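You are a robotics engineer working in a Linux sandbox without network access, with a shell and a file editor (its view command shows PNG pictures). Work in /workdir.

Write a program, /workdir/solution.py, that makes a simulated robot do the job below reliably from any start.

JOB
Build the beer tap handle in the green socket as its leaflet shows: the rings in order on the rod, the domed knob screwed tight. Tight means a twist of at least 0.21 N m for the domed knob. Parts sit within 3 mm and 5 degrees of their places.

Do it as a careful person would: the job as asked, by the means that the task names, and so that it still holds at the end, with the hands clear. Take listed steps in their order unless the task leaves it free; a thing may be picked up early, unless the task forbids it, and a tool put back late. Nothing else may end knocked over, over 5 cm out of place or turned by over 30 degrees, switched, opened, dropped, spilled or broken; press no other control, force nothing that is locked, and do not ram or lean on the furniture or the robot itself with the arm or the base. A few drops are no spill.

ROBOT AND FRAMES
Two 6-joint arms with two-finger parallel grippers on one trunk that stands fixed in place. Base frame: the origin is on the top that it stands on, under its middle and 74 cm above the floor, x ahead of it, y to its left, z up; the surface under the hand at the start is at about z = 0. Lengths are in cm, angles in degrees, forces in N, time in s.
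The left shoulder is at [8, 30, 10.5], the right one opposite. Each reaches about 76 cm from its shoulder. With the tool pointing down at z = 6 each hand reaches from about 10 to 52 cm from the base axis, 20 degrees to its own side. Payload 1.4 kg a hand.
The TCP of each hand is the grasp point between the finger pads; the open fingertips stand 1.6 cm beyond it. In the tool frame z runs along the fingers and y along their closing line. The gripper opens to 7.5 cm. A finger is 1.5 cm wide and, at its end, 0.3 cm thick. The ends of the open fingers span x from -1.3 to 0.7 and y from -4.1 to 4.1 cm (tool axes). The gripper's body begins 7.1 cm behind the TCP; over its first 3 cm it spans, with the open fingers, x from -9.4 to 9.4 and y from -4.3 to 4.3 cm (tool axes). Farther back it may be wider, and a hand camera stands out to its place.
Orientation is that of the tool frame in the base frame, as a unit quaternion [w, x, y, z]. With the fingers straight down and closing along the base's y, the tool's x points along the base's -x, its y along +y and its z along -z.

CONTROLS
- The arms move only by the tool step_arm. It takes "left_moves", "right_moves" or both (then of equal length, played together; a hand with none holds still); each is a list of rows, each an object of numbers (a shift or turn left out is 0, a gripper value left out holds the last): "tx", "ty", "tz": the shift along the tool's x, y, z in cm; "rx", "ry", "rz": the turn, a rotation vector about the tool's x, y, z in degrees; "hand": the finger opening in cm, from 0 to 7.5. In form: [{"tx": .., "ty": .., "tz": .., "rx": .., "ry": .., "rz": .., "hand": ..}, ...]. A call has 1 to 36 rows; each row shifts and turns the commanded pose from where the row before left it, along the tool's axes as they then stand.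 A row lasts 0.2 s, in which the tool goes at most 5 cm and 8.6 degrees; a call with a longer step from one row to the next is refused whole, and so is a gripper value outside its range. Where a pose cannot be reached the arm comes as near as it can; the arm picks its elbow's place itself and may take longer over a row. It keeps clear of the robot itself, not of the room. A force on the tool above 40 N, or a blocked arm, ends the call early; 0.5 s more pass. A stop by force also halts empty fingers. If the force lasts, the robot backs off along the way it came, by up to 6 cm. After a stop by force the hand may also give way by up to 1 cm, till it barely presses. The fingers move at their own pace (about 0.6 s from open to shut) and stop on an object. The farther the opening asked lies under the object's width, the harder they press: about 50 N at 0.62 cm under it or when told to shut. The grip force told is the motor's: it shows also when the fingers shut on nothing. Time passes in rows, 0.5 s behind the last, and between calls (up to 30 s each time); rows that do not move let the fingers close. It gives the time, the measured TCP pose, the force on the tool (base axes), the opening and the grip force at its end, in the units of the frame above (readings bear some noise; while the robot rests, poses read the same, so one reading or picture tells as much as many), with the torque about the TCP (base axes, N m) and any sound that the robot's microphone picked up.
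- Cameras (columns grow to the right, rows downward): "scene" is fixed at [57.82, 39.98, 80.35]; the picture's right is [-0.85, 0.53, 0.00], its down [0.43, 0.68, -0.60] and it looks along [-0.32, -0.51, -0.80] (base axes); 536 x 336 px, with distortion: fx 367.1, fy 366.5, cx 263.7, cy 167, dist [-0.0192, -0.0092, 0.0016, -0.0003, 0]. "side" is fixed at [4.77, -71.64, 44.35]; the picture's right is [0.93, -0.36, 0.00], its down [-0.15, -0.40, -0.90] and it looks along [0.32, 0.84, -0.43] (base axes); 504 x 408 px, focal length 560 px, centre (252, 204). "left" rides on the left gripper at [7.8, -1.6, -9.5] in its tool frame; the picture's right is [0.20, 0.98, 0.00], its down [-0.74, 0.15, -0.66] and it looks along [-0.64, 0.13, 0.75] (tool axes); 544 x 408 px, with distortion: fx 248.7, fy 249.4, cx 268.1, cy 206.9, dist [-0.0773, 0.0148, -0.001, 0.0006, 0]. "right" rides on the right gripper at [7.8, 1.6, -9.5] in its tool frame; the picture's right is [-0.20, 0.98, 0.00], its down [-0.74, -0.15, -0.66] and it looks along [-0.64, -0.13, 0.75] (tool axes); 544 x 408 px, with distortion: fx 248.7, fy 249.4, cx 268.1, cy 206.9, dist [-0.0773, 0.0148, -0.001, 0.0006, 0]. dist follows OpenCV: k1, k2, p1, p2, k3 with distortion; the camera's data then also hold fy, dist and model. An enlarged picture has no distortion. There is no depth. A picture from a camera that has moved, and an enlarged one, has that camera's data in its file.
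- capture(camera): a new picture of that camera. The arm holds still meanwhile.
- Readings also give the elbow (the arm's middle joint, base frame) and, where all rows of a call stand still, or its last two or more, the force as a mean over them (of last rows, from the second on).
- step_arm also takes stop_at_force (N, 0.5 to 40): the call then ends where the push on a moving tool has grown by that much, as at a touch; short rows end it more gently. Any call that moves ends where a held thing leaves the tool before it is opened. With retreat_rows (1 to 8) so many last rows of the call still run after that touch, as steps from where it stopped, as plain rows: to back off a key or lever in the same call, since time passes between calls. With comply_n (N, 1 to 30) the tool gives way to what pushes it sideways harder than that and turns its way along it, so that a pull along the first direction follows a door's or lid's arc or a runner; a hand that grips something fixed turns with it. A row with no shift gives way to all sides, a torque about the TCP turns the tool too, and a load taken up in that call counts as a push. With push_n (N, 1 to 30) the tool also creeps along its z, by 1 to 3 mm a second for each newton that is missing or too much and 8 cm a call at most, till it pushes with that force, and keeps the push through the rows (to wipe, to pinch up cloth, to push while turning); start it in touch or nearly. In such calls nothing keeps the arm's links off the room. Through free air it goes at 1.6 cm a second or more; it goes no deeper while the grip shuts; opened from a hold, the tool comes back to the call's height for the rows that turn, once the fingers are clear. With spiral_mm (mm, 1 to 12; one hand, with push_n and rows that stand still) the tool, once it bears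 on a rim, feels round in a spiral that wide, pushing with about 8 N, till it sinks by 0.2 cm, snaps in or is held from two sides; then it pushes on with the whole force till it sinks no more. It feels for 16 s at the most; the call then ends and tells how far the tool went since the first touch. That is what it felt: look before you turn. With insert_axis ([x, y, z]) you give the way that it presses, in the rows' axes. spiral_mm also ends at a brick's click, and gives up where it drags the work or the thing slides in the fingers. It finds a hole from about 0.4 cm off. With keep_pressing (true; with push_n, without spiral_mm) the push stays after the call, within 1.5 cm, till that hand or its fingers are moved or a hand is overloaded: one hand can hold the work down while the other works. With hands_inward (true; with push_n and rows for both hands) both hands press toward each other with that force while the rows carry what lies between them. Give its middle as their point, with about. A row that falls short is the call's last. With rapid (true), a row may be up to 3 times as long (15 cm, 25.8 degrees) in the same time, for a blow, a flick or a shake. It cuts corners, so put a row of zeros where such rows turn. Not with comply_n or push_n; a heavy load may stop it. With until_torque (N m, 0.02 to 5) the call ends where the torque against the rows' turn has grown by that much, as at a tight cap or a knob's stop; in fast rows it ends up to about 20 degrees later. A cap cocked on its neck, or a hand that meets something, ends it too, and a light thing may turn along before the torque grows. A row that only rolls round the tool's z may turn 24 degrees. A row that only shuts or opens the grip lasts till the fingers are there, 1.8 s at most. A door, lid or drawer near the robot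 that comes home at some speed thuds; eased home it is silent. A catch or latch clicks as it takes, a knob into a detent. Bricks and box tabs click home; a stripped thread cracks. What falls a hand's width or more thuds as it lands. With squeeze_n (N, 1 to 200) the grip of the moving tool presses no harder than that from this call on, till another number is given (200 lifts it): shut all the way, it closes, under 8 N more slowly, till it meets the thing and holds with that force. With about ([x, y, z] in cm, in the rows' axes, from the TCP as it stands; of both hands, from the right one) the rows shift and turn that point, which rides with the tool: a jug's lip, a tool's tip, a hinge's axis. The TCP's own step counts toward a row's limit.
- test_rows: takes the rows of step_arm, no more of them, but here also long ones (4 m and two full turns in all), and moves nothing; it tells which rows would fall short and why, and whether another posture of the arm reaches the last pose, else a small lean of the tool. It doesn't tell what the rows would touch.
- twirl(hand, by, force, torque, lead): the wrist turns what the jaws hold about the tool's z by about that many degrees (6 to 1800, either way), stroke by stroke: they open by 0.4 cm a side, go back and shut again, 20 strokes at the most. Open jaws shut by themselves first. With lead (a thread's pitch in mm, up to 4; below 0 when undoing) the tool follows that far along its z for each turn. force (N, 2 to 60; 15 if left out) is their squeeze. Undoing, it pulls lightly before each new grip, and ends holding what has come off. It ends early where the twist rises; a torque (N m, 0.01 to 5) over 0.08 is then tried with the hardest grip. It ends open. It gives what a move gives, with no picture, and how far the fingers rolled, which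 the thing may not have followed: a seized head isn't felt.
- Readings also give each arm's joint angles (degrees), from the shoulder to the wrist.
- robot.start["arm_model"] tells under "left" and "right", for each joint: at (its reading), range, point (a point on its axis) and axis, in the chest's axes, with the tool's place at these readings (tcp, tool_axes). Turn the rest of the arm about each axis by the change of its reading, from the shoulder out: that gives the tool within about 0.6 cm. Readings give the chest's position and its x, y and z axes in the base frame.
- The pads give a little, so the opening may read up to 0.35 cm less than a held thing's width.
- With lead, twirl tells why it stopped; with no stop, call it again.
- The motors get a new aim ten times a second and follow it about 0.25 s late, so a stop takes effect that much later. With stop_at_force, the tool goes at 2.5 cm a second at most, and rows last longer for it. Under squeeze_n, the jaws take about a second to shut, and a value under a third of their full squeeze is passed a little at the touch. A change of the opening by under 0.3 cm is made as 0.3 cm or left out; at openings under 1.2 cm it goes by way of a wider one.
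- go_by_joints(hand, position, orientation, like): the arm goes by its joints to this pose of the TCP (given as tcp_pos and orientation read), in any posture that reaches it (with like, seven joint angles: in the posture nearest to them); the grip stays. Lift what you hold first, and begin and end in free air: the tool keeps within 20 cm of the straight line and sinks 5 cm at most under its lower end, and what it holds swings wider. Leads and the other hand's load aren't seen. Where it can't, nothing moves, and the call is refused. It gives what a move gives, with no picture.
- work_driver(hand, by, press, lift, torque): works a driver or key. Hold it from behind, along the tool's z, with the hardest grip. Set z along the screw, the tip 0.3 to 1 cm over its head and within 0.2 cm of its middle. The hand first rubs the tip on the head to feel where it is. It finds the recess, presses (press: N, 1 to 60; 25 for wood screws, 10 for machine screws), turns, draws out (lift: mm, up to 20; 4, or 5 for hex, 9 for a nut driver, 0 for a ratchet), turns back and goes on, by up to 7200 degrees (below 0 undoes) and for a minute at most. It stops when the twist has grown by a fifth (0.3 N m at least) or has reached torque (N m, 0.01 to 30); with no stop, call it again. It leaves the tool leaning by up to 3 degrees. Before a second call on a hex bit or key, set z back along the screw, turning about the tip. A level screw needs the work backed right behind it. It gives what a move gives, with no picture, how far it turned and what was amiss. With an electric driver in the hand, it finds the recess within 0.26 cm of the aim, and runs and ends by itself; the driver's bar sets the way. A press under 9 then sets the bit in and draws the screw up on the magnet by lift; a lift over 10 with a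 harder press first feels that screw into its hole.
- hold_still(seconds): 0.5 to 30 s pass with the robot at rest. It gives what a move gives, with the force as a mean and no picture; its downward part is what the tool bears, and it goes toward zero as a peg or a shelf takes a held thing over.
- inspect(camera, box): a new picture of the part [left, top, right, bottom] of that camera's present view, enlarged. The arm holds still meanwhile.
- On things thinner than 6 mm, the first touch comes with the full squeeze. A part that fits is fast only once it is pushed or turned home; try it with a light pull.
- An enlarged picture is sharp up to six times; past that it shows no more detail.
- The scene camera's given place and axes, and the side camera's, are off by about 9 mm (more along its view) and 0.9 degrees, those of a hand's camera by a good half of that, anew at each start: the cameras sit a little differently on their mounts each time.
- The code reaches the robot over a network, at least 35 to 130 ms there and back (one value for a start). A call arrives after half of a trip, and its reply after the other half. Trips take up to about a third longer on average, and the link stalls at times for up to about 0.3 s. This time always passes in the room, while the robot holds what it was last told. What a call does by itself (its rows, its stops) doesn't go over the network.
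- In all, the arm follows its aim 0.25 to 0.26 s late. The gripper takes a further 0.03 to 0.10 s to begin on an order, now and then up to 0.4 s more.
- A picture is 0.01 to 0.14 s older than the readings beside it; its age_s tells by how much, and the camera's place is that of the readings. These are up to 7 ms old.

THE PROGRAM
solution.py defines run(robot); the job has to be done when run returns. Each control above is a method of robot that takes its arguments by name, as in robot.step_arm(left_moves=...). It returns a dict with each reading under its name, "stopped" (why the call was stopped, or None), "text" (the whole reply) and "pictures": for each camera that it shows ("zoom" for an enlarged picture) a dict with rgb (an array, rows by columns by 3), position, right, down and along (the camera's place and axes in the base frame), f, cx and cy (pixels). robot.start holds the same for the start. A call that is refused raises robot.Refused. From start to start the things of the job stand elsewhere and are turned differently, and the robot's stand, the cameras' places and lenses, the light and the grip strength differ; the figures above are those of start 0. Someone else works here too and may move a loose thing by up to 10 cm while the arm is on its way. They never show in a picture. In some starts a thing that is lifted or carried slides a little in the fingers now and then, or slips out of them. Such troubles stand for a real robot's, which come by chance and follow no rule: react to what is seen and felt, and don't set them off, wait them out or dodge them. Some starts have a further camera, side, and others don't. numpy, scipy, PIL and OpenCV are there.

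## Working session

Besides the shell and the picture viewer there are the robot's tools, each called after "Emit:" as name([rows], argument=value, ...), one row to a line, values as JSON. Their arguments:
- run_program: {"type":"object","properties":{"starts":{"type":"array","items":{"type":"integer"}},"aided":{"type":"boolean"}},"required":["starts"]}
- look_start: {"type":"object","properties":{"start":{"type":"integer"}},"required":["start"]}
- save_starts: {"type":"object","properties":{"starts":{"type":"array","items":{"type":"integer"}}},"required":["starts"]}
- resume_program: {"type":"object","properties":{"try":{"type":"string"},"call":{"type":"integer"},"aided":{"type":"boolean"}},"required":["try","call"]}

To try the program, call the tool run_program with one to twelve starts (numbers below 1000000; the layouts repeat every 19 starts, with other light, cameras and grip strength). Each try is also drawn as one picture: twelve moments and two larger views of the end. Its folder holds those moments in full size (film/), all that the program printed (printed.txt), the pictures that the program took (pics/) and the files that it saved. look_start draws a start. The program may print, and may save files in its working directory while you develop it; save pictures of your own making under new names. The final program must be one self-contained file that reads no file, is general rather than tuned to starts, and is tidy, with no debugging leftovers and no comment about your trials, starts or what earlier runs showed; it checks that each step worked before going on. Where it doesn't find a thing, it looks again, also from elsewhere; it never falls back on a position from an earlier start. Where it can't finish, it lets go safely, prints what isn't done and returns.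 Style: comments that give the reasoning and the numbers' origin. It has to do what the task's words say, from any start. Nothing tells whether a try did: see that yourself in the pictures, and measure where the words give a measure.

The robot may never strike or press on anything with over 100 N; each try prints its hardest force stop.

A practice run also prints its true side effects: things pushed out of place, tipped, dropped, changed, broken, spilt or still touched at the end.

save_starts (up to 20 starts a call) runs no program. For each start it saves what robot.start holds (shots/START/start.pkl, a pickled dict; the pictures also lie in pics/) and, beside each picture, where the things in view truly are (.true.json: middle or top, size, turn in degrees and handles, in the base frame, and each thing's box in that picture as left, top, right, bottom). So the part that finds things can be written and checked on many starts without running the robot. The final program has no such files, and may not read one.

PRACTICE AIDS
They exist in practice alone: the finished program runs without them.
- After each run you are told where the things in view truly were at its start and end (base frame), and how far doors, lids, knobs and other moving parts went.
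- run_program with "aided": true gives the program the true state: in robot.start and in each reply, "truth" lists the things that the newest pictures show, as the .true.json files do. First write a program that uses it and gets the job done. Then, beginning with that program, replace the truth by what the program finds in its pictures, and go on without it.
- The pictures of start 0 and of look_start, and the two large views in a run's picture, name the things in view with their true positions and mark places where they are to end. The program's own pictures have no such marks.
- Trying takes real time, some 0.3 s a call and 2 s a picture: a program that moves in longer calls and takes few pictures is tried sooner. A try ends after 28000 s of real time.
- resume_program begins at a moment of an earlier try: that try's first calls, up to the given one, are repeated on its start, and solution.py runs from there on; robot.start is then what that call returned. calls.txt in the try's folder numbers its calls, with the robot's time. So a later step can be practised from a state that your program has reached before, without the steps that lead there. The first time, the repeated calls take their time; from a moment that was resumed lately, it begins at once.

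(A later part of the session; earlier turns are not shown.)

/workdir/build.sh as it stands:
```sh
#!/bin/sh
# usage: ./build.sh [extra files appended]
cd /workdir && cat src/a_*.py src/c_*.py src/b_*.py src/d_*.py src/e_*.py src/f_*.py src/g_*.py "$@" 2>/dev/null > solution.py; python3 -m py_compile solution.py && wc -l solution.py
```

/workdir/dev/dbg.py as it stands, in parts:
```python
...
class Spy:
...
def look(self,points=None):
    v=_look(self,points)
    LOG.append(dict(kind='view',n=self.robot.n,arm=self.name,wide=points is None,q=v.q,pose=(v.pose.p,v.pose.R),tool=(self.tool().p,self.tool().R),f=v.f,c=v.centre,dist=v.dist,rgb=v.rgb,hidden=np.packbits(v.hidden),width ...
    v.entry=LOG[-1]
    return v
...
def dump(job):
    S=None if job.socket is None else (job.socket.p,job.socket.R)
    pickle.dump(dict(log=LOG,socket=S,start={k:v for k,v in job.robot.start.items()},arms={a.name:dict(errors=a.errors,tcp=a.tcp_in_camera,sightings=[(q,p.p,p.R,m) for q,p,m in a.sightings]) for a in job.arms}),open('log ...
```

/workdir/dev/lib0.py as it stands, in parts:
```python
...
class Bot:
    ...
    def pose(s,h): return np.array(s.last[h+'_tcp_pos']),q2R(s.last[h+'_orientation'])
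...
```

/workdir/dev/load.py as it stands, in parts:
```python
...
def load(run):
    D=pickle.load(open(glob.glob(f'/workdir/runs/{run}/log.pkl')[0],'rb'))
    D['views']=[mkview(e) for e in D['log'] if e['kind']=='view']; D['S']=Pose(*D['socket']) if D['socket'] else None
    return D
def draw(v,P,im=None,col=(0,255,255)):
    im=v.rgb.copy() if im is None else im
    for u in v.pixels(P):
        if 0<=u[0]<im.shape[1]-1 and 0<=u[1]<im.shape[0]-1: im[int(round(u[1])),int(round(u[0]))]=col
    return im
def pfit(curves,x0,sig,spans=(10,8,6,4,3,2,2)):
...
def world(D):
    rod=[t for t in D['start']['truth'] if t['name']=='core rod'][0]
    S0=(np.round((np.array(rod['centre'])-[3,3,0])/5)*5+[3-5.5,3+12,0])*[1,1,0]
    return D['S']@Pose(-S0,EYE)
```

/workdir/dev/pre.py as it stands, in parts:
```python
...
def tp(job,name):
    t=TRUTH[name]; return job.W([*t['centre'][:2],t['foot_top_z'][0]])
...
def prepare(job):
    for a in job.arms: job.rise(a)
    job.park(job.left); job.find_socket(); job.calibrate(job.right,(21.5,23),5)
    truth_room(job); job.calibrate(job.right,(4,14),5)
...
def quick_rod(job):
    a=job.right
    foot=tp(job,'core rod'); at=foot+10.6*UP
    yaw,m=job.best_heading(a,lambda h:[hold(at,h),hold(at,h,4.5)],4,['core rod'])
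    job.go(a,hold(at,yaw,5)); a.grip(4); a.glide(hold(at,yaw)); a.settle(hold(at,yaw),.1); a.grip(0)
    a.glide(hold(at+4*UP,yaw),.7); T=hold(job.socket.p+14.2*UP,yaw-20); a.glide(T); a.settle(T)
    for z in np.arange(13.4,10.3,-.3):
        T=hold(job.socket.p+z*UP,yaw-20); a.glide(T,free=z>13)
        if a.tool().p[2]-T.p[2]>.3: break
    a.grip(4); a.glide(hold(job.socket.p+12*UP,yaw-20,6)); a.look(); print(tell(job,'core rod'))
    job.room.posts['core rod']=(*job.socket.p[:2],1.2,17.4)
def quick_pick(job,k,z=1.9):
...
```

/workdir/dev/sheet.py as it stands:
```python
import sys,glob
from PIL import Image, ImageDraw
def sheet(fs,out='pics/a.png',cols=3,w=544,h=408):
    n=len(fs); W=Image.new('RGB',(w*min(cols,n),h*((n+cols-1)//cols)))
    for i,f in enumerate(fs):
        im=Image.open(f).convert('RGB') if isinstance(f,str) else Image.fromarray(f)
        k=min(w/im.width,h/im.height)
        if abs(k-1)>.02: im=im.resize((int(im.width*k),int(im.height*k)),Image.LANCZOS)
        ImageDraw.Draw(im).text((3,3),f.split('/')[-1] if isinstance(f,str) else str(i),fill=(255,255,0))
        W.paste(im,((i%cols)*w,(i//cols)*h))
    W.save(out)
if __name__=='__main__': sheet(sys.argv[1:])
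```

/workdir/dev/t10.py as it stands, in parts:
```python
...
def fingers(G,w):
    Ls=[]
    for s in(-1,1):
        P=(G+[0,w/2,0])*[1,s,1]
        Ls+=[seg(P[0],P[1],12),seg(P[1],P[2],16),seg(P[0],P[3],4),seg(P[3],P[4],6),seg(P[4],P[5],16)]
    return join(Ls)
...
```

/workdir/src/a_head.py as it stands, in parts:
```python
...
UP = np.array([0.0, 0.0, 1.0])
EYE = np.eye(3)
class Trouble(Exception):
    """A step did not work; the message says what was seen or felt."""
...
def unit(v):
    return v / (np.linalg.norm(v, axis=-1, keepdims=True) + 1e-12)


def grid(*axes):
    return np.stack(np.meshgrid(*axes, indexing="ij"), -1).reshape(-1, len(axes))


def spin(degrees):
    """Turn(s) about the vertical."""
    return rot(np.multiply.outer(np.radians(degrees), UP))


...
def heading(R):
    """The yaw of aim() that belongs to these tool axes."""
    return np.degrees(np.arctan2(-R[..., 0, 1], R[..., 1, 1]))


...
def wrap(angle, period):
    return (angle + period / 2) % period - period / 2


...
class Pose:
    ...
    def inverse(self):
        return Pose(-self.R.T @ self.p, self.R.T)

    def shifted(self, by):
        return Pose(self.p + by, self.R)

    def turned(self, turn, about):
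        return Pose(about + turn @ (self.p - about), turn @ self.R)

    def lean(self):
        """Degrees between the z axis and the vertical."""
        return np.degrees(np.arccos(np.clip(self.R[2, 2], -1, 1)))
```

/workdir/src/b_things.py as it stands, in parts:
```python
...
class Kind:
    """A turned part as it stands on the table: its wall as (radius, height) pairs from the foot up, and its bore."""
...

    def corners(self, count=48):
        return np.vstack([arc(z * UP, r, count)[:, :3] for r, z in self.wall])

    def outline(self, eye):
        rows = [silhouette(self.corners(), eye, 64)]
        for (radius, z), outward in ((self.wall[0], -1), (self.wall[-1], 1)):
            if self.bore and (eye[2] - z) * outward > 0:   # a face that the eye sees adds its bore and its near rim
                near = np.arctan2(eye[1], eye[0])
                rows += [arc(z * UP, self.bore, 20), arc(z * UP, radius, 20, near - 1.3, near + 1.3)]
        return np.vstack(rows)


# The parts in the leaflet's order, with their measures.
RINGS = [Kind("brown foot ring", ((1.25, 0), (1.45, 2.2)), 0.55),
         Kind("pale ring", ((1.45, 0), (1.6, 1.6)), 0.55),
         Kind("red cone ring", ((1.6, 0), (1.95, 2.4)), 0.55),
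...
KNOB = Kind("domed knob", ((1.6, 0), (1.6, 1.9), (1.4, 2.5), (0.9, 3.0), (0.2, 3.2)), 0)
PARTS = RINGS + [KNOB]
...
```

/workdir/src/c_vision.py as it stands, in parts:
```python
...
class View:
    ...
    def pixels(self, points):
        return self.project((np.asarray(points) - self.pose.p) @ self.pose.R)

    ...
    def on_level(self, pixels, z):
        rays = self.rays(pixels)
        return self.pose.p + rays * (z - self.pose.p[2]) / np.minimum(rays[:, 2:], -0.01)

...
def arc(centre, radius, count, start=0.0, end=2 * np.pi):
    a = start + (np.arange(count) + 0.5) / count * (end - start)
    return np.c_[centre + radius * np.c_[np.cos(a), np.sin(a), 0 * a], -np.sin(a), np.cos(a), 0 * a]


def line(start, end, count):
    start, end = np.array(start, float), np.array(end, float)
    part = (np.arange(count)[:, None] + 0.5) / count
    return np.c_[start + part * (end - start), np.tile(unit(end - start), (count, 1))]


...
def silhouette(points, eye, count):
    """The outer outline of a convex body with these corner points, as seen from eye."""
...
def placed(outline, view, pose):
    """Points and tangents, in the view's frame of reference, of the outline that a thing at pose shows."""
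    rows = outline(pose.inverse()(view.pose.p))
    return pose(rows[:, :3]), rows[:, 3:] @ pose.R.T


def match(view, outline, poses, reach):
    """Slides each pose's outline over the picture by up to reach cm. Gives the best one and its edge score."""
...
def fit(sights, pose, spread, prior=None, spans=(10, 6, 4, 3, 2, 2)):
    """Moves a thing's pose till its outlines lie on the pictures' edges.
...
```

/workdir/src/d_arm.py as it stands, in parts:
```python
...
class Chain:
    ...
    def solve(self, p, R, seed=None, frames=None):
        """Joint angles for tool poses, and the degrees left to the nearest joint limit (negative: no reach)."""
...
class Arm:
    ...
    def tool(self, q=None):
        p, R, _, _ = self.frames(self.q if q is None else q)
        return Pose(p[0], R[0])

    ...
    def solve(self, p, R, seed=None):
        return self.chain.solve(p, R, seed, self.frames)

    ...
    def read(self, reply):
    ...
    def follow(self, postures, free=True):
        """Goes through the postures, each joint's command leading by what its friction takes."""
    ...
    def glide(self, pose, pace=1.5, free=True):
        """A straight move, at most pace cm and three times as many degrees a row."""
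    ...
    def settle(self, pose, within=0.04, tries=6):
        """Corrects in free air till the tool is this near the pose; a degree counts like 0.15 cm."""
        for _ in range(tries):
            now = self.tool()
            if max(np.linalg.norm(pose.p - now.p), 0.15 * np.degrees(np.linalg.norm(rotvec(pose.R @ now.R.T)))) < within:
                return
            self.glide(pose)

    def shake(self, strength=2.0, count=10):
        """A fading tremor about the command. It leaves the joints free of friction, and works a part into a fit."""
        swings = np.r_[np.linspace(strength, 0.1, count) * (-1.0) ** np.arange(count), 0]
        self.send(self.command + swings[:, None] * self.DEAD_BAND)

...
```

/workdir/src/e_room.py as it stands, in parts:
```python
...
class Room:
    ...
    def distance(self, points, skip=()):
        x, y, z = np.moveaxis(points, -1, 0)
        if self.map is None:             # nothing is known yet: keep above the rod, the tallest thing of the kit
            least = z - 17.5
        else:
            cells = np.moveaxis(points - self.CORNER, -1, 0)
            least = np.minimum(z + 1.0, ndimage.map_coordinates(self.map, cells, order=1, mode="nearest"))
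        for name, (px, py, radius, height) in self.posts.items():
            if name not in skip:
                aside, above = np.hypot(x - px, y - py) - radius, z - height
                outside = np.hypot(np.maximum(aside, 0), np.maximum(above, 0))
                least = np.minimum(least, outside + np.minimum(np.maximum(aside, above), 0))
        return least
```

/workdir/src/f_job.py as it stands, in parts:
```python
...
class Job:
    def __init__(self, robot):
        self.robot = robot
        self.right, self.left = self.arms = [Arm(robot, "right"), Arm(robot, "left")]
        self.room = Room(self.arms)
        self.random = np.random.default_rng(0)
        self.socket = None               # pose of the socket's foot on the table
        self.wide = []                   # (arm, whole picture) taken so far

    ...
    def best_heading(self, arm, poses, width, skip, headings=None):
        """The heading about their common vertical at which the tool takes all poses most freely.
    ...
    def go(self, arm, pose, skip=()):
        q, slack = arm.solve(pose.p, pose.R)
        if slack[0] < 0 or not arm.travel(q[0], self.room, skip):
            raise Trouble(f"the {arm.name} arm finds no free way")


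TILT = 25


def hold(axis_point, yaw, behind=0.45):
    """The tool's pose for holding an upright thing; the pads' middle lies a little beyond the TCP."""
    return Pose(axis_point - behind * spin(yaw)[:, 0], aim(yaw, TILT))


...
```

Emit:
run_program(starts=[2,10], aided=true)

```text
start 2: the program ran to its end; ended at 321 s after 290 calls; force stops 0; side effects: none; picture: runs/014_start2/film.png
truly, at the start (base frame, cm): core rod middle [38.0, -22.0, 8.6], turned -70.0 degrees; brown foot ring middle [20.4, -12.1, 1.1], turned 127.0 degrees; pale ring middle [28.6, -25.6, 0.8], turned 122.0 degrees; red cone ring middle [35.9, 11.0, 1.2], turned 153.0 degrees; black ring middle [20.7, -20.1, 0.8], turned 113.0 degrees; label barrel middle [41.9, -6.7, 1.5], turned -32.0 degrees; oak shoulder ring middle [18.9, 1.1, 0.8], turned -123.0 degrees; domed knob middle [31.2, 3.0, 1.6], turned -37.0 degrees; wide green sleeve middle [36.5, 24.0, 3.8], turned 90.0 degrees; red sleeve middle [29.5, 33.0, 3.8], turned 90.0 degrees; black thumb nut middle [32.5, 46.0, 12.5], turned -90.0 degrees; clamp washer middle [32.5, 46.0, 10.7], turned 90.0 degrees; worn sleeve middle [32.5, 46.0, 6.2], turned 90.0 degrees; leaflet middle [56.9, 46.0, 13.3], turned -90.0 degrees; pale slat middle [16.9, -45.5, 2.3], turned 0.0 degrees; handle peg middle [34.0, -58.3, 3.2], turned -90.0 degrees
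truly, at the end (base frame, cm): core rod middle [38.0, -22.0, 8.6], turned -70.0 degrees; brown foot ring middle [20.4, -12.1, 1.1], turned 127.0 degrees; pale ring middle [28.6, -25.6, 0.8], turned 122.0 degrees; red cone ring middle [35.9, 11.0, 1.2], turned 153.0 degrees; black ring middle [20.7, -20.1, 0.8], turned 113.0 degrees; label barrel middle [42.6, -6.2, 1.5], turned -37.0 degrees; oak shoulder ring middle [18.4, 0.9, 0.8], turned -129.0 degrees; domed knob middle [31.2, 3.0, 1.6], turned -37.0 degrees; black thumb nut middle [32.5, 46.0, 12.5], turned -90.0 degrees; clamp washer middle [32.5, 46.0, 10.7], turned 90.0 degrees; red sleeve middle [29.5, 33.0, 3.8], turned 90.0 degrees; worn sleeve middle [32.5, 46.0, 6.2], turned 90.0 degrees; wide green sleeve middle [36.5, 24.0, 3.8], turned 90.0 degrees; leaflet middle [56.9, 46.0, 13.3], turned -90.0 degrees; leaflet middle [57.6, -1.2, 13.3], turned -91.0 degrees
0.21 F2.9 ff7.2 | 0.23 F5.6 ff7.2 | 0.39 F4.4 ff7.0 | 0.47 F5.9 ff6.7 | 0.80 F6.0 ff6.4 | 1.12 F6.3 ff6.8 | 1.56 F5.3 ff5.8 | 
 (25, 10, -0.25, 0.1) grip w3.94 ff10.1 [ 0.25 -0.75] t 0 | lift 3.94 wait w3.94 ff10.1 [ 0.21 -0.73] t 0 | 
 (25, 10, -0.25, -0.1) grip w4.0 ff6.7 [-0.2 -0.7] t 0 | lift 4.0 wait w3.97 ff6.7 [-0.2  -0.78] t 0 | 
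 (25, 10, -0.25, -0.3) grip w3.97 ff6.0 [-0.18 -0.72] t 0 | lift 3.97 wait w3.97 ff6.3 [-0.22 -0.75] t 1 | 
 (25, 10, -0.25, -0.5) grip w3.68 ff6.6 [-0.72 -0.75] t 0 | lift 3.68 wait w3.68 ff6.8 [-0.76 -0.77] t 0 | 
 (25, 20, -0.25, 0.1) grip w3.94 ff16.9 [ 0.29 -0.73] t 0 | lift 3.87 wait w3.87 ff16.2 [ 0.34 -0.82] t 2 | 
 (25, 35, -0.25, 0.1) grip w3.84 ff32.0 [ 0.15 -0.72] t 1 | lift 3.84 wait w3.84 ff31.3 [ 0.11 -0.77] t 2 | 
 (25, 5, -0.25, 0.1) grip w3.97 ff6.3 [ 0.03 -0.72] t 0 | lift 3.97 wait w3.97 ff7.1 [ 0.03 -0.75] t 0 | 
 (25, 10, 0.3, 0.1) grip w3.74 ff11.9 [ 0.23 -1.07] t 0 | lift 3.74 wait w3.74 ff11.6 [ 0.18 -1.03] t 1 | 
 (25, 10, 0.6, 0.1) grip w3.55 ff7.7 [ 0.28 -1.36] t 0 | lift 3.58 wait w3.58 ff8.0 [ 0.29 -1.34] t 0 | 
 (25, 20, 0.3, 0.1) grip w3.58 ff16.0 [ 0.31 -1.31] t 0 | LOST
 (25, 10, -0.25, 0.3) grip w3.9 ff14.0 [ 0.31 -0.71] t 0 | lift 3.9 wait w3.9 ff14.1 [ 0.39 -0.76] t 1 | cpu 3.477608925

start 10: the program ran to its end; ended at 283 s after 269 calls; force stops 0; side effects: none; picture: runs/014_start10/film.png
truly, at the start (base frame, cm): core rod middle [43.0, -17.0, 8.6], turned -70.0 degrees; brown foot ring middle [31.4, -12.8, 1.1], turned 75.0 degrees; pale ring middle [23.0, -25.6, 0.8], turned 41.0 degrees; red cone ring middle [23.8, 5.4, 1.2], turned -137.0 degrees; black ring middle [30.7, -30.7, 0.8], turned -123.0 degrees; label barrel middle [36.4, 5.7, 1.5], turned -54.0 degrees; oak shoulder ring middle [32.1, -23.2, 0.8], turned -88.0 degrees; domed knob middle [24.1, -9.7, 1.6], turned 137.0 degrees; wide green sleeve middle [41.5, 29.0, 3.8], turned 90.0 degrees; red sleeve middle [34.5, 38.0, 3.8], turned 90.0 degrees; clamp washer middle [37.5, 51.0, 10.7], turned 90.0 degrees; worn sleeve middle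 [37.5, 51.0, 6.2], turned 90.0 degrees; pale slat middle [21.9, -40.6, 2.3], turned 0.0 degrees; handle peg middle [39.0, -53.3, 3.2], turned -90.0 degrees; pale slat middle [21.9, -44.8, 2.3], turned 0.0 degrees; pale slat middle [21.9, -49.0, 2.3], turned 0.0 degrees
truly, at the end (base frame, cm): core rod middle [43.0, -17.0, 8.6], turned -70.0 degrees; brown foot ring middle [31.4, -12.8, 1.1], turned 75.0 degrees; pale ring middle [23.0, -25.6, 0.8], turned 41.0 degrees; red cone ring middle [23.8, 5.4, 1.2], turned -137.0 degrees; black ring middle [30.7, -30.7, 0.8], turned -123.0 degrees; label barrel middle [41.5, 8.2, 1.5], turned -58.0 degrees; oak shoulder ring middle [32.2, -23.2, 0.8], turned -92.0 degrees; domed knob middle [24.1, -9.7, 1.6], turned 137.0 degrees; pale slat middle [21.9, -40.6, 2.3], turned 0.0 degrees; red sleeve middle [34.5, 38.0, 3.8], turned 90.0 degrees; clamp washer middle [37.5, 51.0, 10.7], turned 90.0 degrees; pale slat middle [21.9, -44.8, 2.3], turned 0.0 degrees; worn sleeve middle [37.5, 51.0, 6.2], turned 90.0 degrees; pale slat middle [21.9, -49.0, 2.3], turned 0.0 degrees; wide green sleeve middle [41.5, 29.0, 3.8], turned 90.0 degrees; leaflet middle [59.7, -7.3, 13.3], turned -89.0 degrees
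0.19 F0.6 ff7.3 | 0.55 F1.6 ff6.8 | 0.87 F2.6 ff6.9 | 1.11 F5.1 ff7.3 | 1.25 F4.7 ff7.0 | 1.60 F3.9 ff6.8 | 
 (25, 10, -0.25, 0.1) grip w3.93 ff11.8 [ 0.22 -0.73] t 0 | lift 3.93 wait w3.93 ff11.9 [ 0.25 -0.76] t 0 | 
 (25, 10, -0.25, -0.1) grip w3.93 ff12.3 [ 0.11 -0.74] t 0 | lift 3.93 wait w3.93 ff12.3 [ 0.08 -0.78] t 1 | 
 (25, 10, -0.25, -0.3) grip w3.94 ff13.2 [-0.34 -0.74] t 0 | lift 3.94 wait w3.94 ff12.6 [-0.29 -0.8 ] t 0 | 
 (25, 10, -0.25, -0.5) grip w3.98 ff7.9 [-0.47 -0.77] t 0 | lift 3.98 wait w3.98 ff7.3 [-0.52 -0.8 ] t 0 | 
 (25, 20, -0.25, 0.1) grip w3.9 ff17.8 [ 0.12 -0.74] t 0 | lift 3.9 wait w3.9 ff18.0 [ 0.2 -0.8] t 1 | 
 (25, 35, -0.25, 0.1) grip w3.88 ff32.6 [ 0.16 -0.74] t 0 | lift 3.88 wait w3.88 ff32.7 [ 0.12 -0.73] t 0 | 
 (25, 5, -0.25, 0.1) grip w3.95 ff6.9 [ 0.08 -0.74] t 0 | lift 3.95 wait w3.95 ff6.8 [ 0.09 -0.82] t 0 | 
 (25, 10, 0.3, 0.1) grip w3.86 ff12.1 [ 0.26 -0.94] t 0 | LOST
 (25, 10, 0.6, 0.1) grip w3.51 ff9.0 [ 0.15 -1.46] t 0 | LOST
 (25, 20, 0.3, 0.1) grip w3.67 ff15.9 [ 0.22 -1.21] t 0 | LOST
 (25, 10, -0.25, 0.3) grip w3.96 ff5.7 [ 0.47 -0.76] t 0 | lift 3.96 wait w3.96 ff6.4 [ 0.46 -0.78] t 0 | cpu 3.471847021
```

```bash
cd /workdir
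cat > dev/m2.py <<'EOF'
exec(open('/workdir/dev/load.py').read())
D=load('010_start7'); W=world(D); ims=[]; S=D['S']
def tipo(eye,c,rs,zs,rt,re):
    e=unit((eye-c)*[1,1,0]); s=np.cross(UP,e); L=[]
    for k in(-1,1):
        L+=[line(c+k*s*rs-UP*5,c+k*s*rs-UP*zs,20),line(c+k*s*rt-UP*1.1,c+k*s*rt-UP*.15,10)]
    az=np.arctan2(e[1],e[0]); L.append(arc(c,re,20,az+1.7,az+2*np.pi-1.7))
    return np.vstack(L)
for v in D['views']:
    if v.e['note'].startswith('over'):
        cv=lambda x:[(v,tipo(v.pose.p,S.p+x[:3],*x[3:]))]
        x,g,sd=pfit(cv,[0,0,17.4,.5,1.5,.38,.32],[.2,.2,.001,.1,.001,.1,.001]); print(x,g)
        u=v.pixels(S.p+16.3*UP).astype(int); im=draw(v,cv(x)[0][1][:,:3]); ims.append(np.ascontiguousarray(im[max(0,u[1]-70):u[1]+70,u[0]-90:u[0]+90][::-1,::-1]))
sheet(ims)
EOF
python3 dev/m2.py
```

```text
[ 0.01  0.05 17.4   0.5   1.5   0.41  0.32] 0.825
[-0.01  0.08 17.4   0.5   1.5   0.38  0.32] 0.7875
[-0.01  0.03 17.4   0.5   1.5   0.39  0.32] 0.8125
[ 0.05  0.   17.4   0.49  1.5   0.4   0.32] 0.9
[-0.05  0.11 17.4   0.5   1.5   0.28  0.32] 0.7
```

View /workdir/pics/a.png

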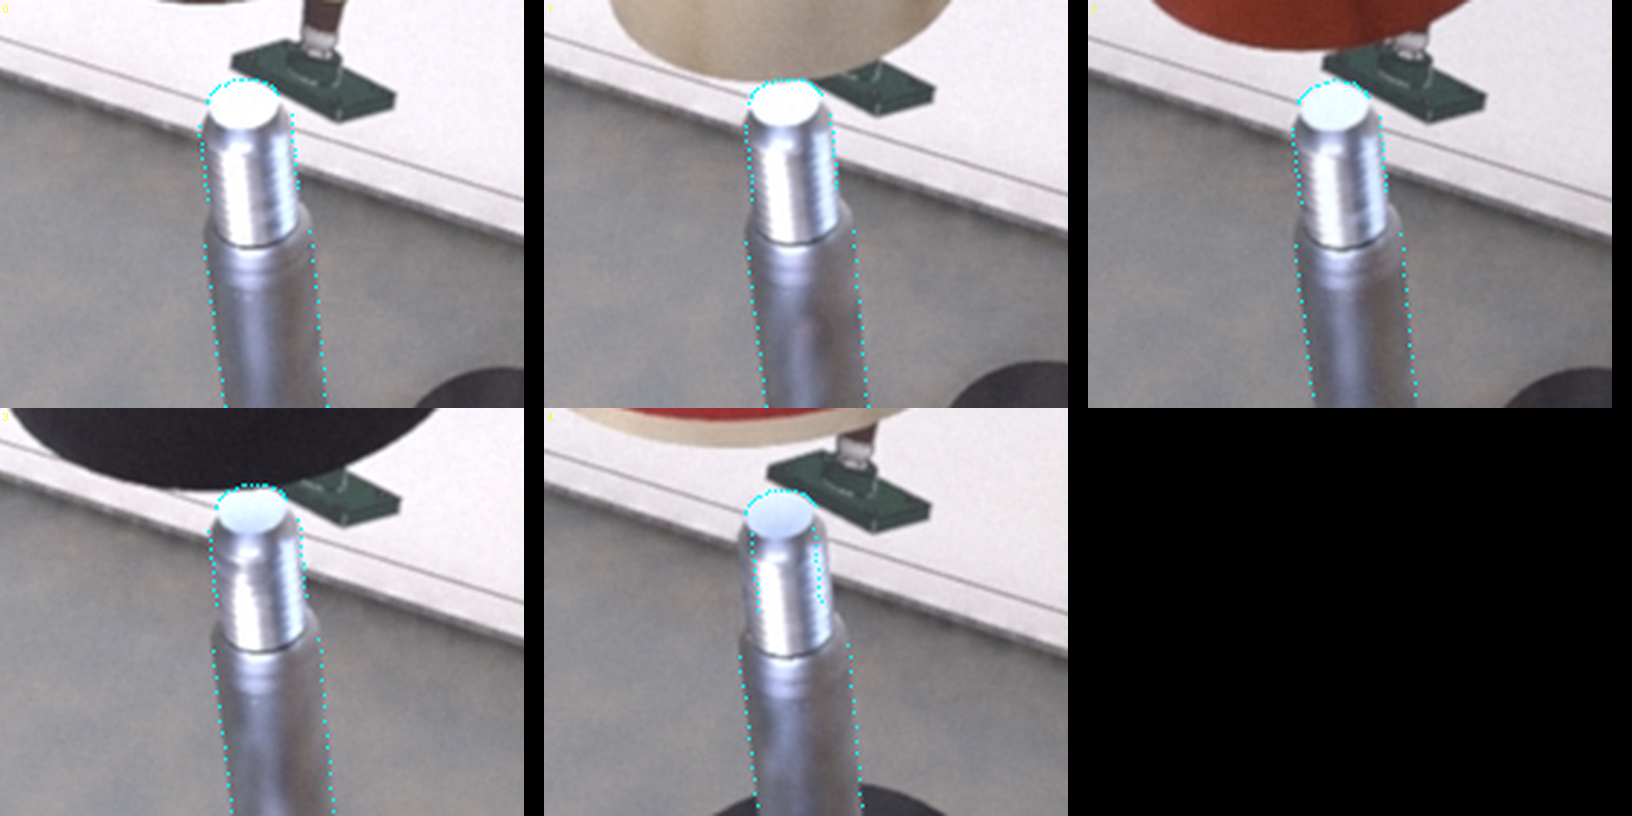

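```bash
cd /workdir && python3 - <<'EOF'
s=open('src/b_things.py').read()
s=s.replace('''    def corners(self, count=48):
        return np.vstack([arc(z * UP, r, count)[:, :3] for r, z in self.wall])

    def outline(self, eye):
        rows = [silhouette(self.corners(), eye, 64)]
        for (radius, z), outward in ((self.wall[0], -1), (self.wall[-1], 1)):
            if self.bore and (eye[2] - z) * outward > 0:   # a face that the eye sees adds its bore and its near rim
                near = np.arctan2(eye[1], eye[0])
                rows += [arc(z * UP, self.bore, 20), arc(z * UP, radius, 20, near - 1.3, near + 1.3)]
        return np.vstack(rows)
''','''    def corners(self, count=48):
        """Points round the wall; the rims are bevelled, which takes 0.4 mm off at each end."""
        return np.vstack([arc(np.clip(z, 0.04, self.height - 0.04) * UP, r, count)[:, :3] for r, z in self.wall])

    def outline(self, eye):
        rows = [silhouette(self.corners(), eye, 64)]
        for (radius, z), outward in ((self.wall[0], -1), (self.wall[-1], 1)):
            if self.bore and (eye[2] - z) * outward > 0:   # a face that the eye sees adds its bore and its near rim
                near = np.arctan2(eye[1], eye[0])
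                rows += [arc(z * UP, self.bore, 20), arc(z * UP - 0.04 * outward * UP, radius, 16, near - 1.3, near + 1.3)]
        return np.vstack(rows)

    def box(self, margin):
        return grid(*[[-self.radius - margin, self.radius + margin]] * 2, [0, self.height])
''').replace('0.55)','0.54)')
s+='''
# The rod, from its foot up: hex foot, ferrule, shaft, thread. In the socket its foot stands 1 cm above the table.
HEX_FOOT, FERRULE, FERRULE_TOP, SHAFT, SHAFT_TOP, THREAD, ROD_LENGTH = 1.1, 1.255, 3.0, 0.5, 15.0, 0.4, 16.4
ROD_SEAT = 1.0
TIP_HEIGHT = ROD_SEAT + ROD_LENGTH


def flanks(eye, radius, low, high, count):
    """The two outer edges of a cylinder about the z axis."""
    near, half = np.arctan2(eye[1], eye[0]), np.arccos(min(radius / np.hypot(eye[0], eye[1]), 1))
    sides = [radius * np.array([np.cos(a), np.sin(a), 0]) for a in (near - half, near + half)]
    return np.vstack([line(side + low * UP, side + high * UP, count) for side in sides])


def tip_outline(eye, bare=4.0):
    """The rod's upper end, bare for this length, about the middle of its end face."""
    return np.vstack([flanks(eye, SHAFT, -bare, SHAFT_TOP - ROD_LENGTH, 14), flanks(eye, THREAD, -1.0, -0.2, 8),
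                      arc(0 * UP, 0.31, 20)])

'''
open('src/b_things.py','w').write(s)
s=open('src/f_job.py').read()
s=s.replace('''

TILT = 25
''','''
    def note(self, kind, pose):
        self.things[kind] = pose
        self.room.posts[kind.name] = (*pose.p[:2], kind.radius, kind.height)

    def forget(self, kind):
        self.things.pop(kind, None)
        self.room.posts.pop(kind.name, None)

    def locate(self, arm, kind, guess, reach=1.5):
        """Enlarges a part that should stand near guess. Gives its pose, or None."""
        view = arm.look(guess(kind.box(reach + 0.3)))
        pose, _ = match(view, kind.outline, [guess], reach)
        prior = Pose(view.on_level(view.pixels(pose(UP)), 1.0)[0] - UP, EYE)
        pose, share = fit([(view, kind.outline)], prior, [0.5, 0.5, 0.06, 0.003, 0.003, 0.001])
        self.trace("locate", kind.name, view, kind.outline, pose, share)
        return pose if share > 0.62 else None

    def grasp_plan(self, arm, kind, foot):
        def poses(yaw):
            return [hold(foot + (GRASP_HEIGHT + rise) * UP, yaw) for rise in (0.5, HOVER)]
        return self.best_heading(arm, poses, 2 * kind.radius + 1.6, [kind.name, "table"])

    def sink(self, arm, top, depth, step, give=0.5):
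        """Lowers the tool from the pose top in steps, till it lags by give. Returns how far it has sunk."""
        for asked in np.linspace(0, depth, int(depth / step) + 2)[1:]:
            arm.glide(top.shifted(-asked * UP), 0.6, free=False)
            sunk = top.p[2] - arm.tool().p[2]
            if asked - sunk > give:
                break
        return sunk

    def pick(self, arm, kind):
        """Takes a part off the table and measures how it sits in the fingers."""
        for _ in range(3):
            foot = self.things[kind].p
            yaw, merit = self.grasp_plan(arm, kind, foot)
            if merit < 0:
                raise Trouble(f"no free grasp on the {kind.name}")
            arm.grip(2 * kind.radius + 1.6)
            self.go(arm, hold(foot + (GRASP_HEIGHT + HOVER) * UP, yaw))
            pose = self.locate(arm, kind, self.things[kind])
            if pose is None:
                self.forget(kind)
                raise Trouble(f"the {kind.name} is not where it was")
            self.note(kind, pose)
            if np.linalg.norm(pose.p - foot) < 0.8:
                break
        # A ring that narrows upward is only held by friction on its slope, and only safely by its lowest rim:
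        # the fingertips rest on the table, square to its middle, and squeeze gently so as not to pop it out.
        tapers = kind.bore and kind.wall[-1][0] < kind.wall[0][0]
        above = hold(pose.p + (GRASP_HEIGHT + 0.4) * UP, yaw, 0.0 if tapers else 0.45)
        arm.glide(above, 1.0)
        arm.settle(above, 0.07, 4)
        self.sink(arm, above, 1.5 if tapers else 0.4, 0.3, 0.3)
        grip = arm.tool().inverse() @ Pose(pose.p, spin(yaw))
        arm.grip(0, 12 if tapers else 40)
        self.forget(kind)
        arm.load = grip(kind.corners(8))
        arm.glide(above.shifted(HOVER * UP), 1.0)
        return self.in_hand(arm, kind, grip)

    def in_hand(self, arm, kind, grip, view=None):
        """The pose in the tool's axes of the held part, which was last known to be grip."""
        view = view or arm.look((arm.tool() @ grip)(kind.box(0.8)))
        view.hidden[:] = 0
        expected = arm.tool() @ grip
        pose, _ = match(view, kind.outline, [expected], 1.0)
        pose, share = fit([(view, kind.outline)], pose, [0.2, 0.1, 0.1, 0.02, 0.06, 0.001], expected)
        self.trace("in hand", kind.name, view, kind.outline, pose, share)
        if share < 0.5 or arm.width < 1.4 * kind.radius:
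            raise Trouble(f"the {kind.name} is not seen in the fingers")
        grip = arm.tool().inverse() @ pose
        arm.load = grip(kind.corners(8))
        return grip

    # -- the rings

    def stack_heading(self, grip):
        def poses(yaw):
            return [Pose(self.socket.p + z * UP, spin(yaw)) @ grip.inverse() for z in (TIP_HEIGHT + 2.2, 8.5)]
        return self.best_heading(self.right, poses, 5.8, ["rod", "stack"])[0]

    def over_tip(self, kind, grip):
        """Brings the held part just over the rod's tip, both measured in one picture. Gives grip and the tool's pose."""
        arm, yaw = self.right, self.stack_heading(grip)
        tip = Pose(self.socket.p + TIP_HEIGHT * UP, spin(yaw))
        self.go(arm, tip.shifted(2.2 * UP) @ grip.inverse())       # from 2 cm up, the part does not hide the tip
        view = arm.look(np.vstack([(arm.tool() @ grip)(kind.box(0.4)), tip(grid([-1, 1], [-1, 1], [-3]))]))
        grip = self.in_hand(arm, kind, grip, view)
        outline = lambda eye: tip_outline(eye, min(4.0, TIP_HEIGHT - self.stack_top - 0.3))
        seen, share = fit([(view, outline)], tip, [0.1, 0.15, 0.03, 0.005, 0.005, 0.001], spans=(8, 6, 4, 3, 2, 2))
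        self.trace("tip", kind.name, view, outline, seen, share)
        top = Pose((seen if share > 0.5 else tip).p + 0.4 * UP, tip.R) @ grip.inverse()
        arm.glide(top, 0.6)
        arm.settle(top)
        return grip, top

    def thread(self, kind, grip):
        arm = self.right
        grip, top = self.over_tip(kind, grip)
        if self.sink(arm, top, 2.4, 0.4) < 1.8:
            arm.shake()
            if top.p[2] - arm.tool().p[2] < 1.0:
                raise Trouble(f"the {kind.name} does not go onto the rod")
        # Down to its seat, or till the rod's tip nears the palm (7.8 cm up); from there it slides.
        rest = min(TIP_HEIGHT + 0.4 - self.stack_top, top.p[2] - (TIP_HEIGHT - 6.9)) - 2.4
        self.sink(arm, top.shifted(-2.4 * UP), max(rest, 0), 1.2, 0.8)
        self.let_go(arm, 2 * kind.radius + 1.5)
        self.stack_top += kind.height
        self.room.posts["stack"] = (*self.socket.p[:2], 2.1, self.stack_top)

    def let_go(self, arm, width):
        """Opens where the hand stands and draws it back level, clear of the rod."""
        now = arm.tool()
        arm.glide(now, free=False)
        arm.grip(width)
        arm.load = arm.load[:0]
        arm.glide(now.shifted(0.7 * UP - 5.5 * spin(heading(now.R))[:, 0]))

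    def trace(self, *args):
        pass


TILT, GRASP_HEIGHT, HOVER = 25, 1.9, 4.0
''').replace('''        self.wide = [] ''','''        self.things = {}                 # kind: pose on the table
        self.stack_top = ROD_SEAT + FERRULE_TOP
        self.wide = [] ''')
open('src/f_job.py','w').write(s)
s=open('src/e_room.py').read()
s=s.replace('''            least = np.minimum(z + 1.0, ndimage.map_coordinates(self.map, cells, order=1, mode="nearest"))
''','''            least = ndimage.map_coordinates(self.map, cells, order=1, mode="nearest")
        if "table" not in skip:
            least = np.minimum(least, z)
''')
open('src/e_room.py','w').write(s)
EOF
cat >> dev/dbg.py <<'EOF'
def trace(self,what,name,view,outline,pose,share):
    view.entry.setdefault('fits',[]).append((what,name,placed(outline,view,pose)[0],(pose.p,pose.R),share)); view.entry['note']=what+' '+name
    txt=f'[{self.robot.n}] {what} {name[:5]} {share:.2f} lean {pose.lean():.1f}'
    if hasattr(self,'W') and name in TRUTH and what!='tip':
        t=TRUTH[name]; txt+=' err %s t%d'%(pose(UP*t['size'][2]/2)-self.W(t['centre']),t['tilt'])
    else: txt+=' at %s'%(pose.p-self.socket.p)
    print(txt)
Job.trace=trace
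_sink=Job.sink
def sink(self,arm,top,depth,step,give=.5):
    r=_sink(self,arm,top,depth,step,give); print(f'   sink {r:.2f} of {depth:.2f} F{arm.force}'); return r
Job.sink=sink
EOF
sed -i "s/job.room.posts\['core rod'\]=(\*job.socket.p\[:2\],1.2,17.4)/del job.room.posts['core rod']; job.room.posts['rod']=(*job.socket.p[:2],.6,17.4)/" dev/pre.py
cat > dev/exp10.py <<'EOF'
def run(robot):
    job=Job(Spy(robot)); a=job.right
    try:
        prepare(job); quick_rod(job); S=job.socket.p
        for k in PARTS:
            for i in range(3):
                job.note(k,Pose(tp(job,k.name)*[1,1,0],EYE))
                try: grip=job.pick(a,k); break
                except Trouble as e: print(e); a.look()
            if k is not KNOB: job.thread(k,grip)
        grip,top=job.over_tip(KNOB,grip); job.sink(a,top,2.4,.3); NOTE[0]='knob'
        def rep(txt):
            t=TRUTH[KNOB.name]; print(f"{txt} z{t['centre'][2]} y{t['yaw']:.0f} t{t['tilt']} hz{(a.tool()@grip).p[2]:.2f} Tz{a.torque[2]} F{a.force[2]} lag{wrap(heading(a.tool().R)-want,360):.1f}",end=' | ')
        y0=heading(top.R); want=y0; a.look(S+grid([-3,3],[-3,3],[14,21])); rep('set')
        def turn(y1,push):
            now=a.tool(); y=heading(now.R); n=int(abs(y1-y)/6)+1; z=now.p[2]-push
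            P=[Pose(top.p*[1,1,0]+z*UP,top.R).turned(spin(h-y0),(top@grip).p) for h in np.linspace(y,y1,n+1)[1:]]
            Q,sl=a.solve(np.array([p.p for p in P]),np.array([p.R for p in P]),a.q); assert sl.min()>0,sl
            a.follow(Q,free=push==0)
        for s in range(40):
            want=y0-45; turn(want,.35); a.look(S+grid([-3,3],[-3,3],[14,21])); rep(s)
            if s%3==2: print()
            z=TRUTH[KNOB.name]['foot_top_z'][0]
            a.grip(4.6); T=Pose((top@grip).p*[1,1,0]+z*UP,spin(want))@grip.inverse(); a.glide(T); turn(y0+45,0)
            a.settle(Pose((top@grip).p*[1,1,0]+z*UP,spin(y0+45))@grip.inverse(),.08,2); a.grip(0,12)
            if s>2 and abs(wrap(TRUTH[KNOB.name]['yaw']-last,360))<20: break
            last=TRUTH[KNOB.name]['yaw']
        job.let_go(a,4.6); a.look()
    finally:
        dump(job); print('cpu',time.process_time())
EOF
./build.sh dev/dbg.py dev/pre.py dev/exp10.py
```

```text
1066 solution.py
```

Emit:
run_program(starts=[7], aided=true)

```text
start 7: the program crashed; ended at 326 s after 287 calls; force stops 0; side effects: none; picture: runs/015_start7/film.png
truly, at the start (base frame, cm): core rod middle [33.0, -27.0, 8.6], turned -70.0 degrees; brown foot ring middle [37.2, -20.9, 1.1], turned -54.0 degrees; pale ring middle [15.4, -16.3, 0.8], turned -11.0 degrees; red cone ring middle [26.8, -1.0, 1.2], turned -152.0 degrees; black ring middle [36.6, -13.7, 0.8], turned 67.0 degrees; label barrel middle [29.3, -37.4, 1.5], turned -164.0 degrees; oak shoulder ring middle [16.6, -9.4, 0.8], turned 98.0 degrees; domed knob middle [24.8, 11.5, 1.6], turned -158.0 degrees; wide green sleeve middle [31.5, 19.0, 3.8], turned 90.0 degrees; black thumb nut middle [27.5, 41.0, 12.5], turned -90.0 degrees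; leaflet middle [51.9, 41.0, 13.3], turned -90.0 degrees; clamp washer middle [27.5, 41.0, 10.7], turned 90.0 degrees; red sleeve middle [24.5, 28.0, 3.8], turned 90.0 degrees; worn sleeve middle [27.5, 41.0, 6.2], turned 90.0 degrees; leaflet middle [52.4, -16.0, 13.3], turned -88.0 degrees; pale slat middle [11.9, -50.6, 2.3], turned 0.0 degrees
truly, at the end (base frame, cm): core rod middle [27.5, -15.0, 9.2], turned -90.0 degrees; brown foot ring middle [27.5, -15.1, 5.1], turned -52.0 degrees; pale ring middle [27.5, -15.1, 7.0], turned -80.0 degrees; red cone ring middle [27.5, -15.0, 9.0], turned -171.0 degrees; black ring middle [27.5, -15.0, 10.9], turned 120.0 degrees; label barrel middle [27.5, -15.0, 13.2], turned -99.0 degrees; oak shoulder ring middle [27.5, -15.1, 15.5], turned 69.0 degrees; domed knob middle [24.8, 11.5, 1.6], turned -158.0 degrees; black thumb nut middle [27.5, 41.0, 12.5], turned -90.0 degrees; clamp washer middle [27.5, 41.0, 10.7], turned 90.0 degrees; worn sleeve middle [27.5, 41.0, 6.2], turned 90.0 degrees; red sleeve middle [24.5, 28.0, 3.8], turned 90.0 degrees; leaflet middle [52.4, -16.0, 13.3], turned -88.0 degrees; wide green sleeve middle [31.5, 19.0, 3.8], turned 90.0 degrees; leaflet middle [51.9, 41.0, 13.3], turned -90.0 degrees; pale slat middle [11.9, -50.6, 2.3], turned 0.0 degrees
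12 -0.01 17.4 ]
   sink 2.36 of 2.40 F[2.1 0.2 2.2]
   sink 6.82 of 6.88 F[-0.6 -0.3  1.8]
[138] locate red c 0.91 lean 0.1 err [ 0.05 -0.02 -0.11] t0
   sink 0.23 of 0.40 F[-0.8  0.2  1.3]
[148] in hand red c 0.62 lean 1.0 err [ 0.06 -0.01  0.08] t0
[150] in hand red c 0.63 lean 0.5 err [-0.08 -0.01  0.1 ] t1
[150] tip red c 0.81 lean 0.1 at [ 0.05  0.05 17.4 ]
   sink 2.63 of 2.40 F[1.8 1.7 3.4]
   sink 6.81 of 6.64 F[ 0.3 -0.3  1.4]
[170] locate black 0.82 lean 0.1 err [ 0.14  0.01 -0.07] t0
   sink 0.48 of 0.40 F[1.  0.4 1.9]
[180] in hand black 0.64 lean 0.8 err [ 0.13 -0.09  0.06] t0
[182] in hand black 0.74 lean 0.5 err [0.03 0.12 0.02] t0
[182] tip black 0.91 lean 0.0 at [ 0.04  0.05 17.4 ]
   sink 2.57 of 2.40 F[2.  0.8 2.6]
   sink 5.26 of 5.20 F[1.1 1.  1.9]
[206] locate label 0.67 lean 0.1 err [ 0.04 -0.05  0.02] t0
   sink 0.39 of 0.40 F[ 1.7 -0.9  2.1]
[216] in hand label 0.62 lean 1.0 err [-0.03  0.03  0.03] t0
[218] in hand label 0.65 lean 0.2 err [-0.02  0.12  0.09] t1
[218] tip label 0.97 lean 0.1 at [ 0.03  0.09 17.41]
   sink 2.23 of 2.40 F[2.4 0.4 0.3]
   sink 3.59 of 3.70 F[2.1 0.1 0.9]
[241] locate oak s 0.77 lean 0.0 err [-0.12 -0.12 -0.08] t0
   sink 0.74 of 1.50 F[-2.1 -1.7  9. ]
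[254] in hand oak s 0.61 lean 0.6 err [ 0.03 -0.14 -0.08] t1
[256] in hand oak s 0.65 lean 0.5 err [0.07 0.03 0.01] t0
[256] tip oak s 0.81 lean 0.1 at [ 0.1   0.02 17.4 ]
   sink 2.35 of 2.40 F[2.4 0.9 2. ]
   sink 0.64 of 0.70 F[1.4 1.9 2.3]
[276] locate domed 0.53 lean 0.0 err [-0.13  0.19 -0.03] t0
the domed knob is not where it was
[280] locate domed 0.58 lean 0.0 err [-0.08  0.22 -0.04] t0
the domed knob is not where it was
[284] locate domed 0.59 lean 0.0 err [-0.04  0.21 -0.04] t0
the domed knob is not where it was
[287] in hand domed 0.09 lean 1.5 err [  1.67 -26.75  19.47] t0
cpu 6.43495927
Traceback (most recent call last):
  File "solution.py", line 1047, in run
    grip,top=job.over_tip(KNOB,grip); job.sink(a,top,2.4,.3); NOTE[0]='knob'
             ~~~~~~~~~~~~^^^^^^^^^^^
  File "solution.py", line 916, in over_tip
    grip = self.in_hand(arm, kind, grip, view)
  File "solution.py", line 898, in in_hand
    raise Trouble(f"the {kind.name} is not seen in the fingers")
<run_path>.Trouble: the domed knob is not seen in the fingers
```

```bash
cd /workdir && head -52 runs/015_start7/printed.txt | cut -c1-150
```

```text
core rod [0.  0.  9.2] yaw -90.0 tilt 0
[64] locate brown 0.91 lean 0.1 err [0.05 0.07 0.02] t0
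   sink 0.43 of 0.40 F[ 0.  -0.5  1.9]
[74] in hand brown 0.65 lean 1.1 err [ 0.14 -0.06 -0.01] t0
[76] in hand brown 0.69 lean 0.2 err [0.03 0.09 0.03] t1
[76] tip brown 0.94 lean 0.1 at [ 0.04  0.08 17.4 ]
   sink 2.25 of 2.40 F[1.4 1.1 0.8]
   sink 6.62 of 6.65 F[-1.1 -0.9  0.1]
[101] locate pale  0.75 lean 0.1 err [-0.06 -0.3  -0.08] t0
   sink 0.36 of 0.40 F[2.5 0.5 0.3]
[111] in hand pale  0.67 lean 0.2 err [-0.05 -0.19 -0.09] t0
[113] in hand pale  0.74 lean 0.3 err [ 0.04 -0.01  0.06] t1
[113] tip pale  0.75 lean 0.1 at [ 0.12 -0.01 17.4 ]
   sink 2.36 of 2.40 F[2.1 0.2 2.2]
   sink 6.82 of 6.88 F[-0.6 -0.3  1.8]
[138] locate red c 0.91 lean 0.1 err [ 0.05 -0.02 -0.11] t0
   sink 0.23 of 0.40 F[-0.8  0.2  1.3]
[148] in hand red c 0.62 lean 1.0 err [ 0.06 -0.01  0.08] t0
[150] in hand red c 0.63 lean 0.5 err [-0.08 -0.01  0.1 ] t1
[150] tip red c 0.81 lean 0.1 at [ 0.05  0.05 17.4 ]
   sink 2.63 of 2.40 F[1.8 1.7 3.4]
   sink 6.81 of 6.64 F[ 0.3 -0.3  1.4]
[170] locate black 0.82 lean 0.1 err [ 0.14  0.01 -0.07] t0
   sink 0.48 of 0.40 F[1.  0.4 1.9]
[180] in hand black 0.64 lean 0.8 err [ 0.13 -0.09  0.06] t0
[182] in hand black 0.74 lean 0.5 err [0.03 0.12 0.02] t0
[182] tip black 0.91 lean 0.0 at [ 0.04  0.05 17.4 ]
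   sink 2.57 of 2.40 F[2.  0.8 2.6]
   sink 5.26 of 5.20 F[1.1 1.  1.9]
[206] locate label 0.67 lean 0.1 err [ 0.04 -0.05  0.02] t0
   sink 0.39 of 0.40 F[ 1.7 -0.9  2.1]
[216] in hand label 0.62 lean 1.0 err [-0.03  0.03  0.03] t0
[218] in hand label 0.65 lean 0.2 err [-0.02  0.12  0.09] t1
[218] tip label 0.97 lean 0.1 at [ 0.03  0.09 17.41]
   sink 2.23 of 2.40 F[2.4 0.4 0.3]
   sink 3.59 of 3.70 F[2.1 0.1 0.9]
[241] locate oak s 0.77 lean 0.0 err [-0.12 -0.12 -0.08] t0
   sink 0.74 of 1.50 F[-2.1 -1.7  9. ]
[254] in hand oak s 0.61 lean 0.6 err [ 0.03 -0.14 -0.08] t1
[256] in hand oak s 0.65 lean 0.5 err [0.07 0.03 0.01] t0
[256] tip oak s 0.81 lean 0.1 at [ 0.1   0.02 17.4 ]
   sink 2.35 of 2.40 F[2.4 0.9 2. ]
   sink 0.64 of 0.70 F[1.4 1.9 2.3]
[276] locate domed 0.53 lean 0.0 err [-0.13  0.19 -0.03] t0
the domed knob is not where it was
[280] locate domed 0.58 lean 0.0 err [-0.08  0.22 -0.04] t0
the domed knob is not where it was
[284] locate domed 0.59 lean 0.0 err [-0.04  0.21 -0.04] t0
the domed knob is not where it was
[287] in hand domed 0.09 lean 1.5 err [  1.67 -26.75  19.47] t0
cpu 6.43495927
Traceback (most recent call last):
```

```bash
cd /workdir && cat > dev/m3.py <<'EOF'
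exec(open('/workdir/dev/load.py').read())
D=load('015_start7'); W=world(D); ims=[]; S=D['S']
V=[v for v in D['views'] if v.e['note']=='locate domed knob']; v=V[0]
D2=load('005_start3') if 0 else None
im=draw(v,v.e['fits'][0][2]); ims.append(im)
c=W(v.e['truth']['domed knob']['centre'])*[1,1,0]
for wall in[((1.6,0),(1.6,1.9),(1.4,2.5),(.9,3.0),(.2,3.2)),((1.6,0),(1.6,1.6),(1.48,2.21),(1.13,2.73),(.61,3.08),(0,3.2)),((1.6,0),(1.6,1.8),(1.25,2.6),(.6,3.2)),((1.6,0),(1.6,1.8),(1.3,2.6),(.7,3.1),(0,3.2))]:
    k=Kind('',wall,0); p,s=fit([(v,k.outline)],Pose(c,EYE),[.5,.5,.03,.003,.003,.001]); print(s,p.p-c)
    ims.append(draw(v,placed(k.outline,v,p)[0]))
sheet([np.ascontiguousarray(i[70:330,100:440][::-1,::-1]) for i in ims]+[np.ascontiguousarray(cv2.imread('runs/005_start3/pics/020_zoom.png')[230:400,0:200,::-1][::-1,::-1])])
EOF
python3 dev/m3.py
```

```text
0.484375 [-0.14  0.17 -0.  ]
0.828125 [-0.13  0.18 -0.01]
0.828125 [-0.14  0.18 -0.02]
0.578125 [-0.14  0.17 -0.01]
```

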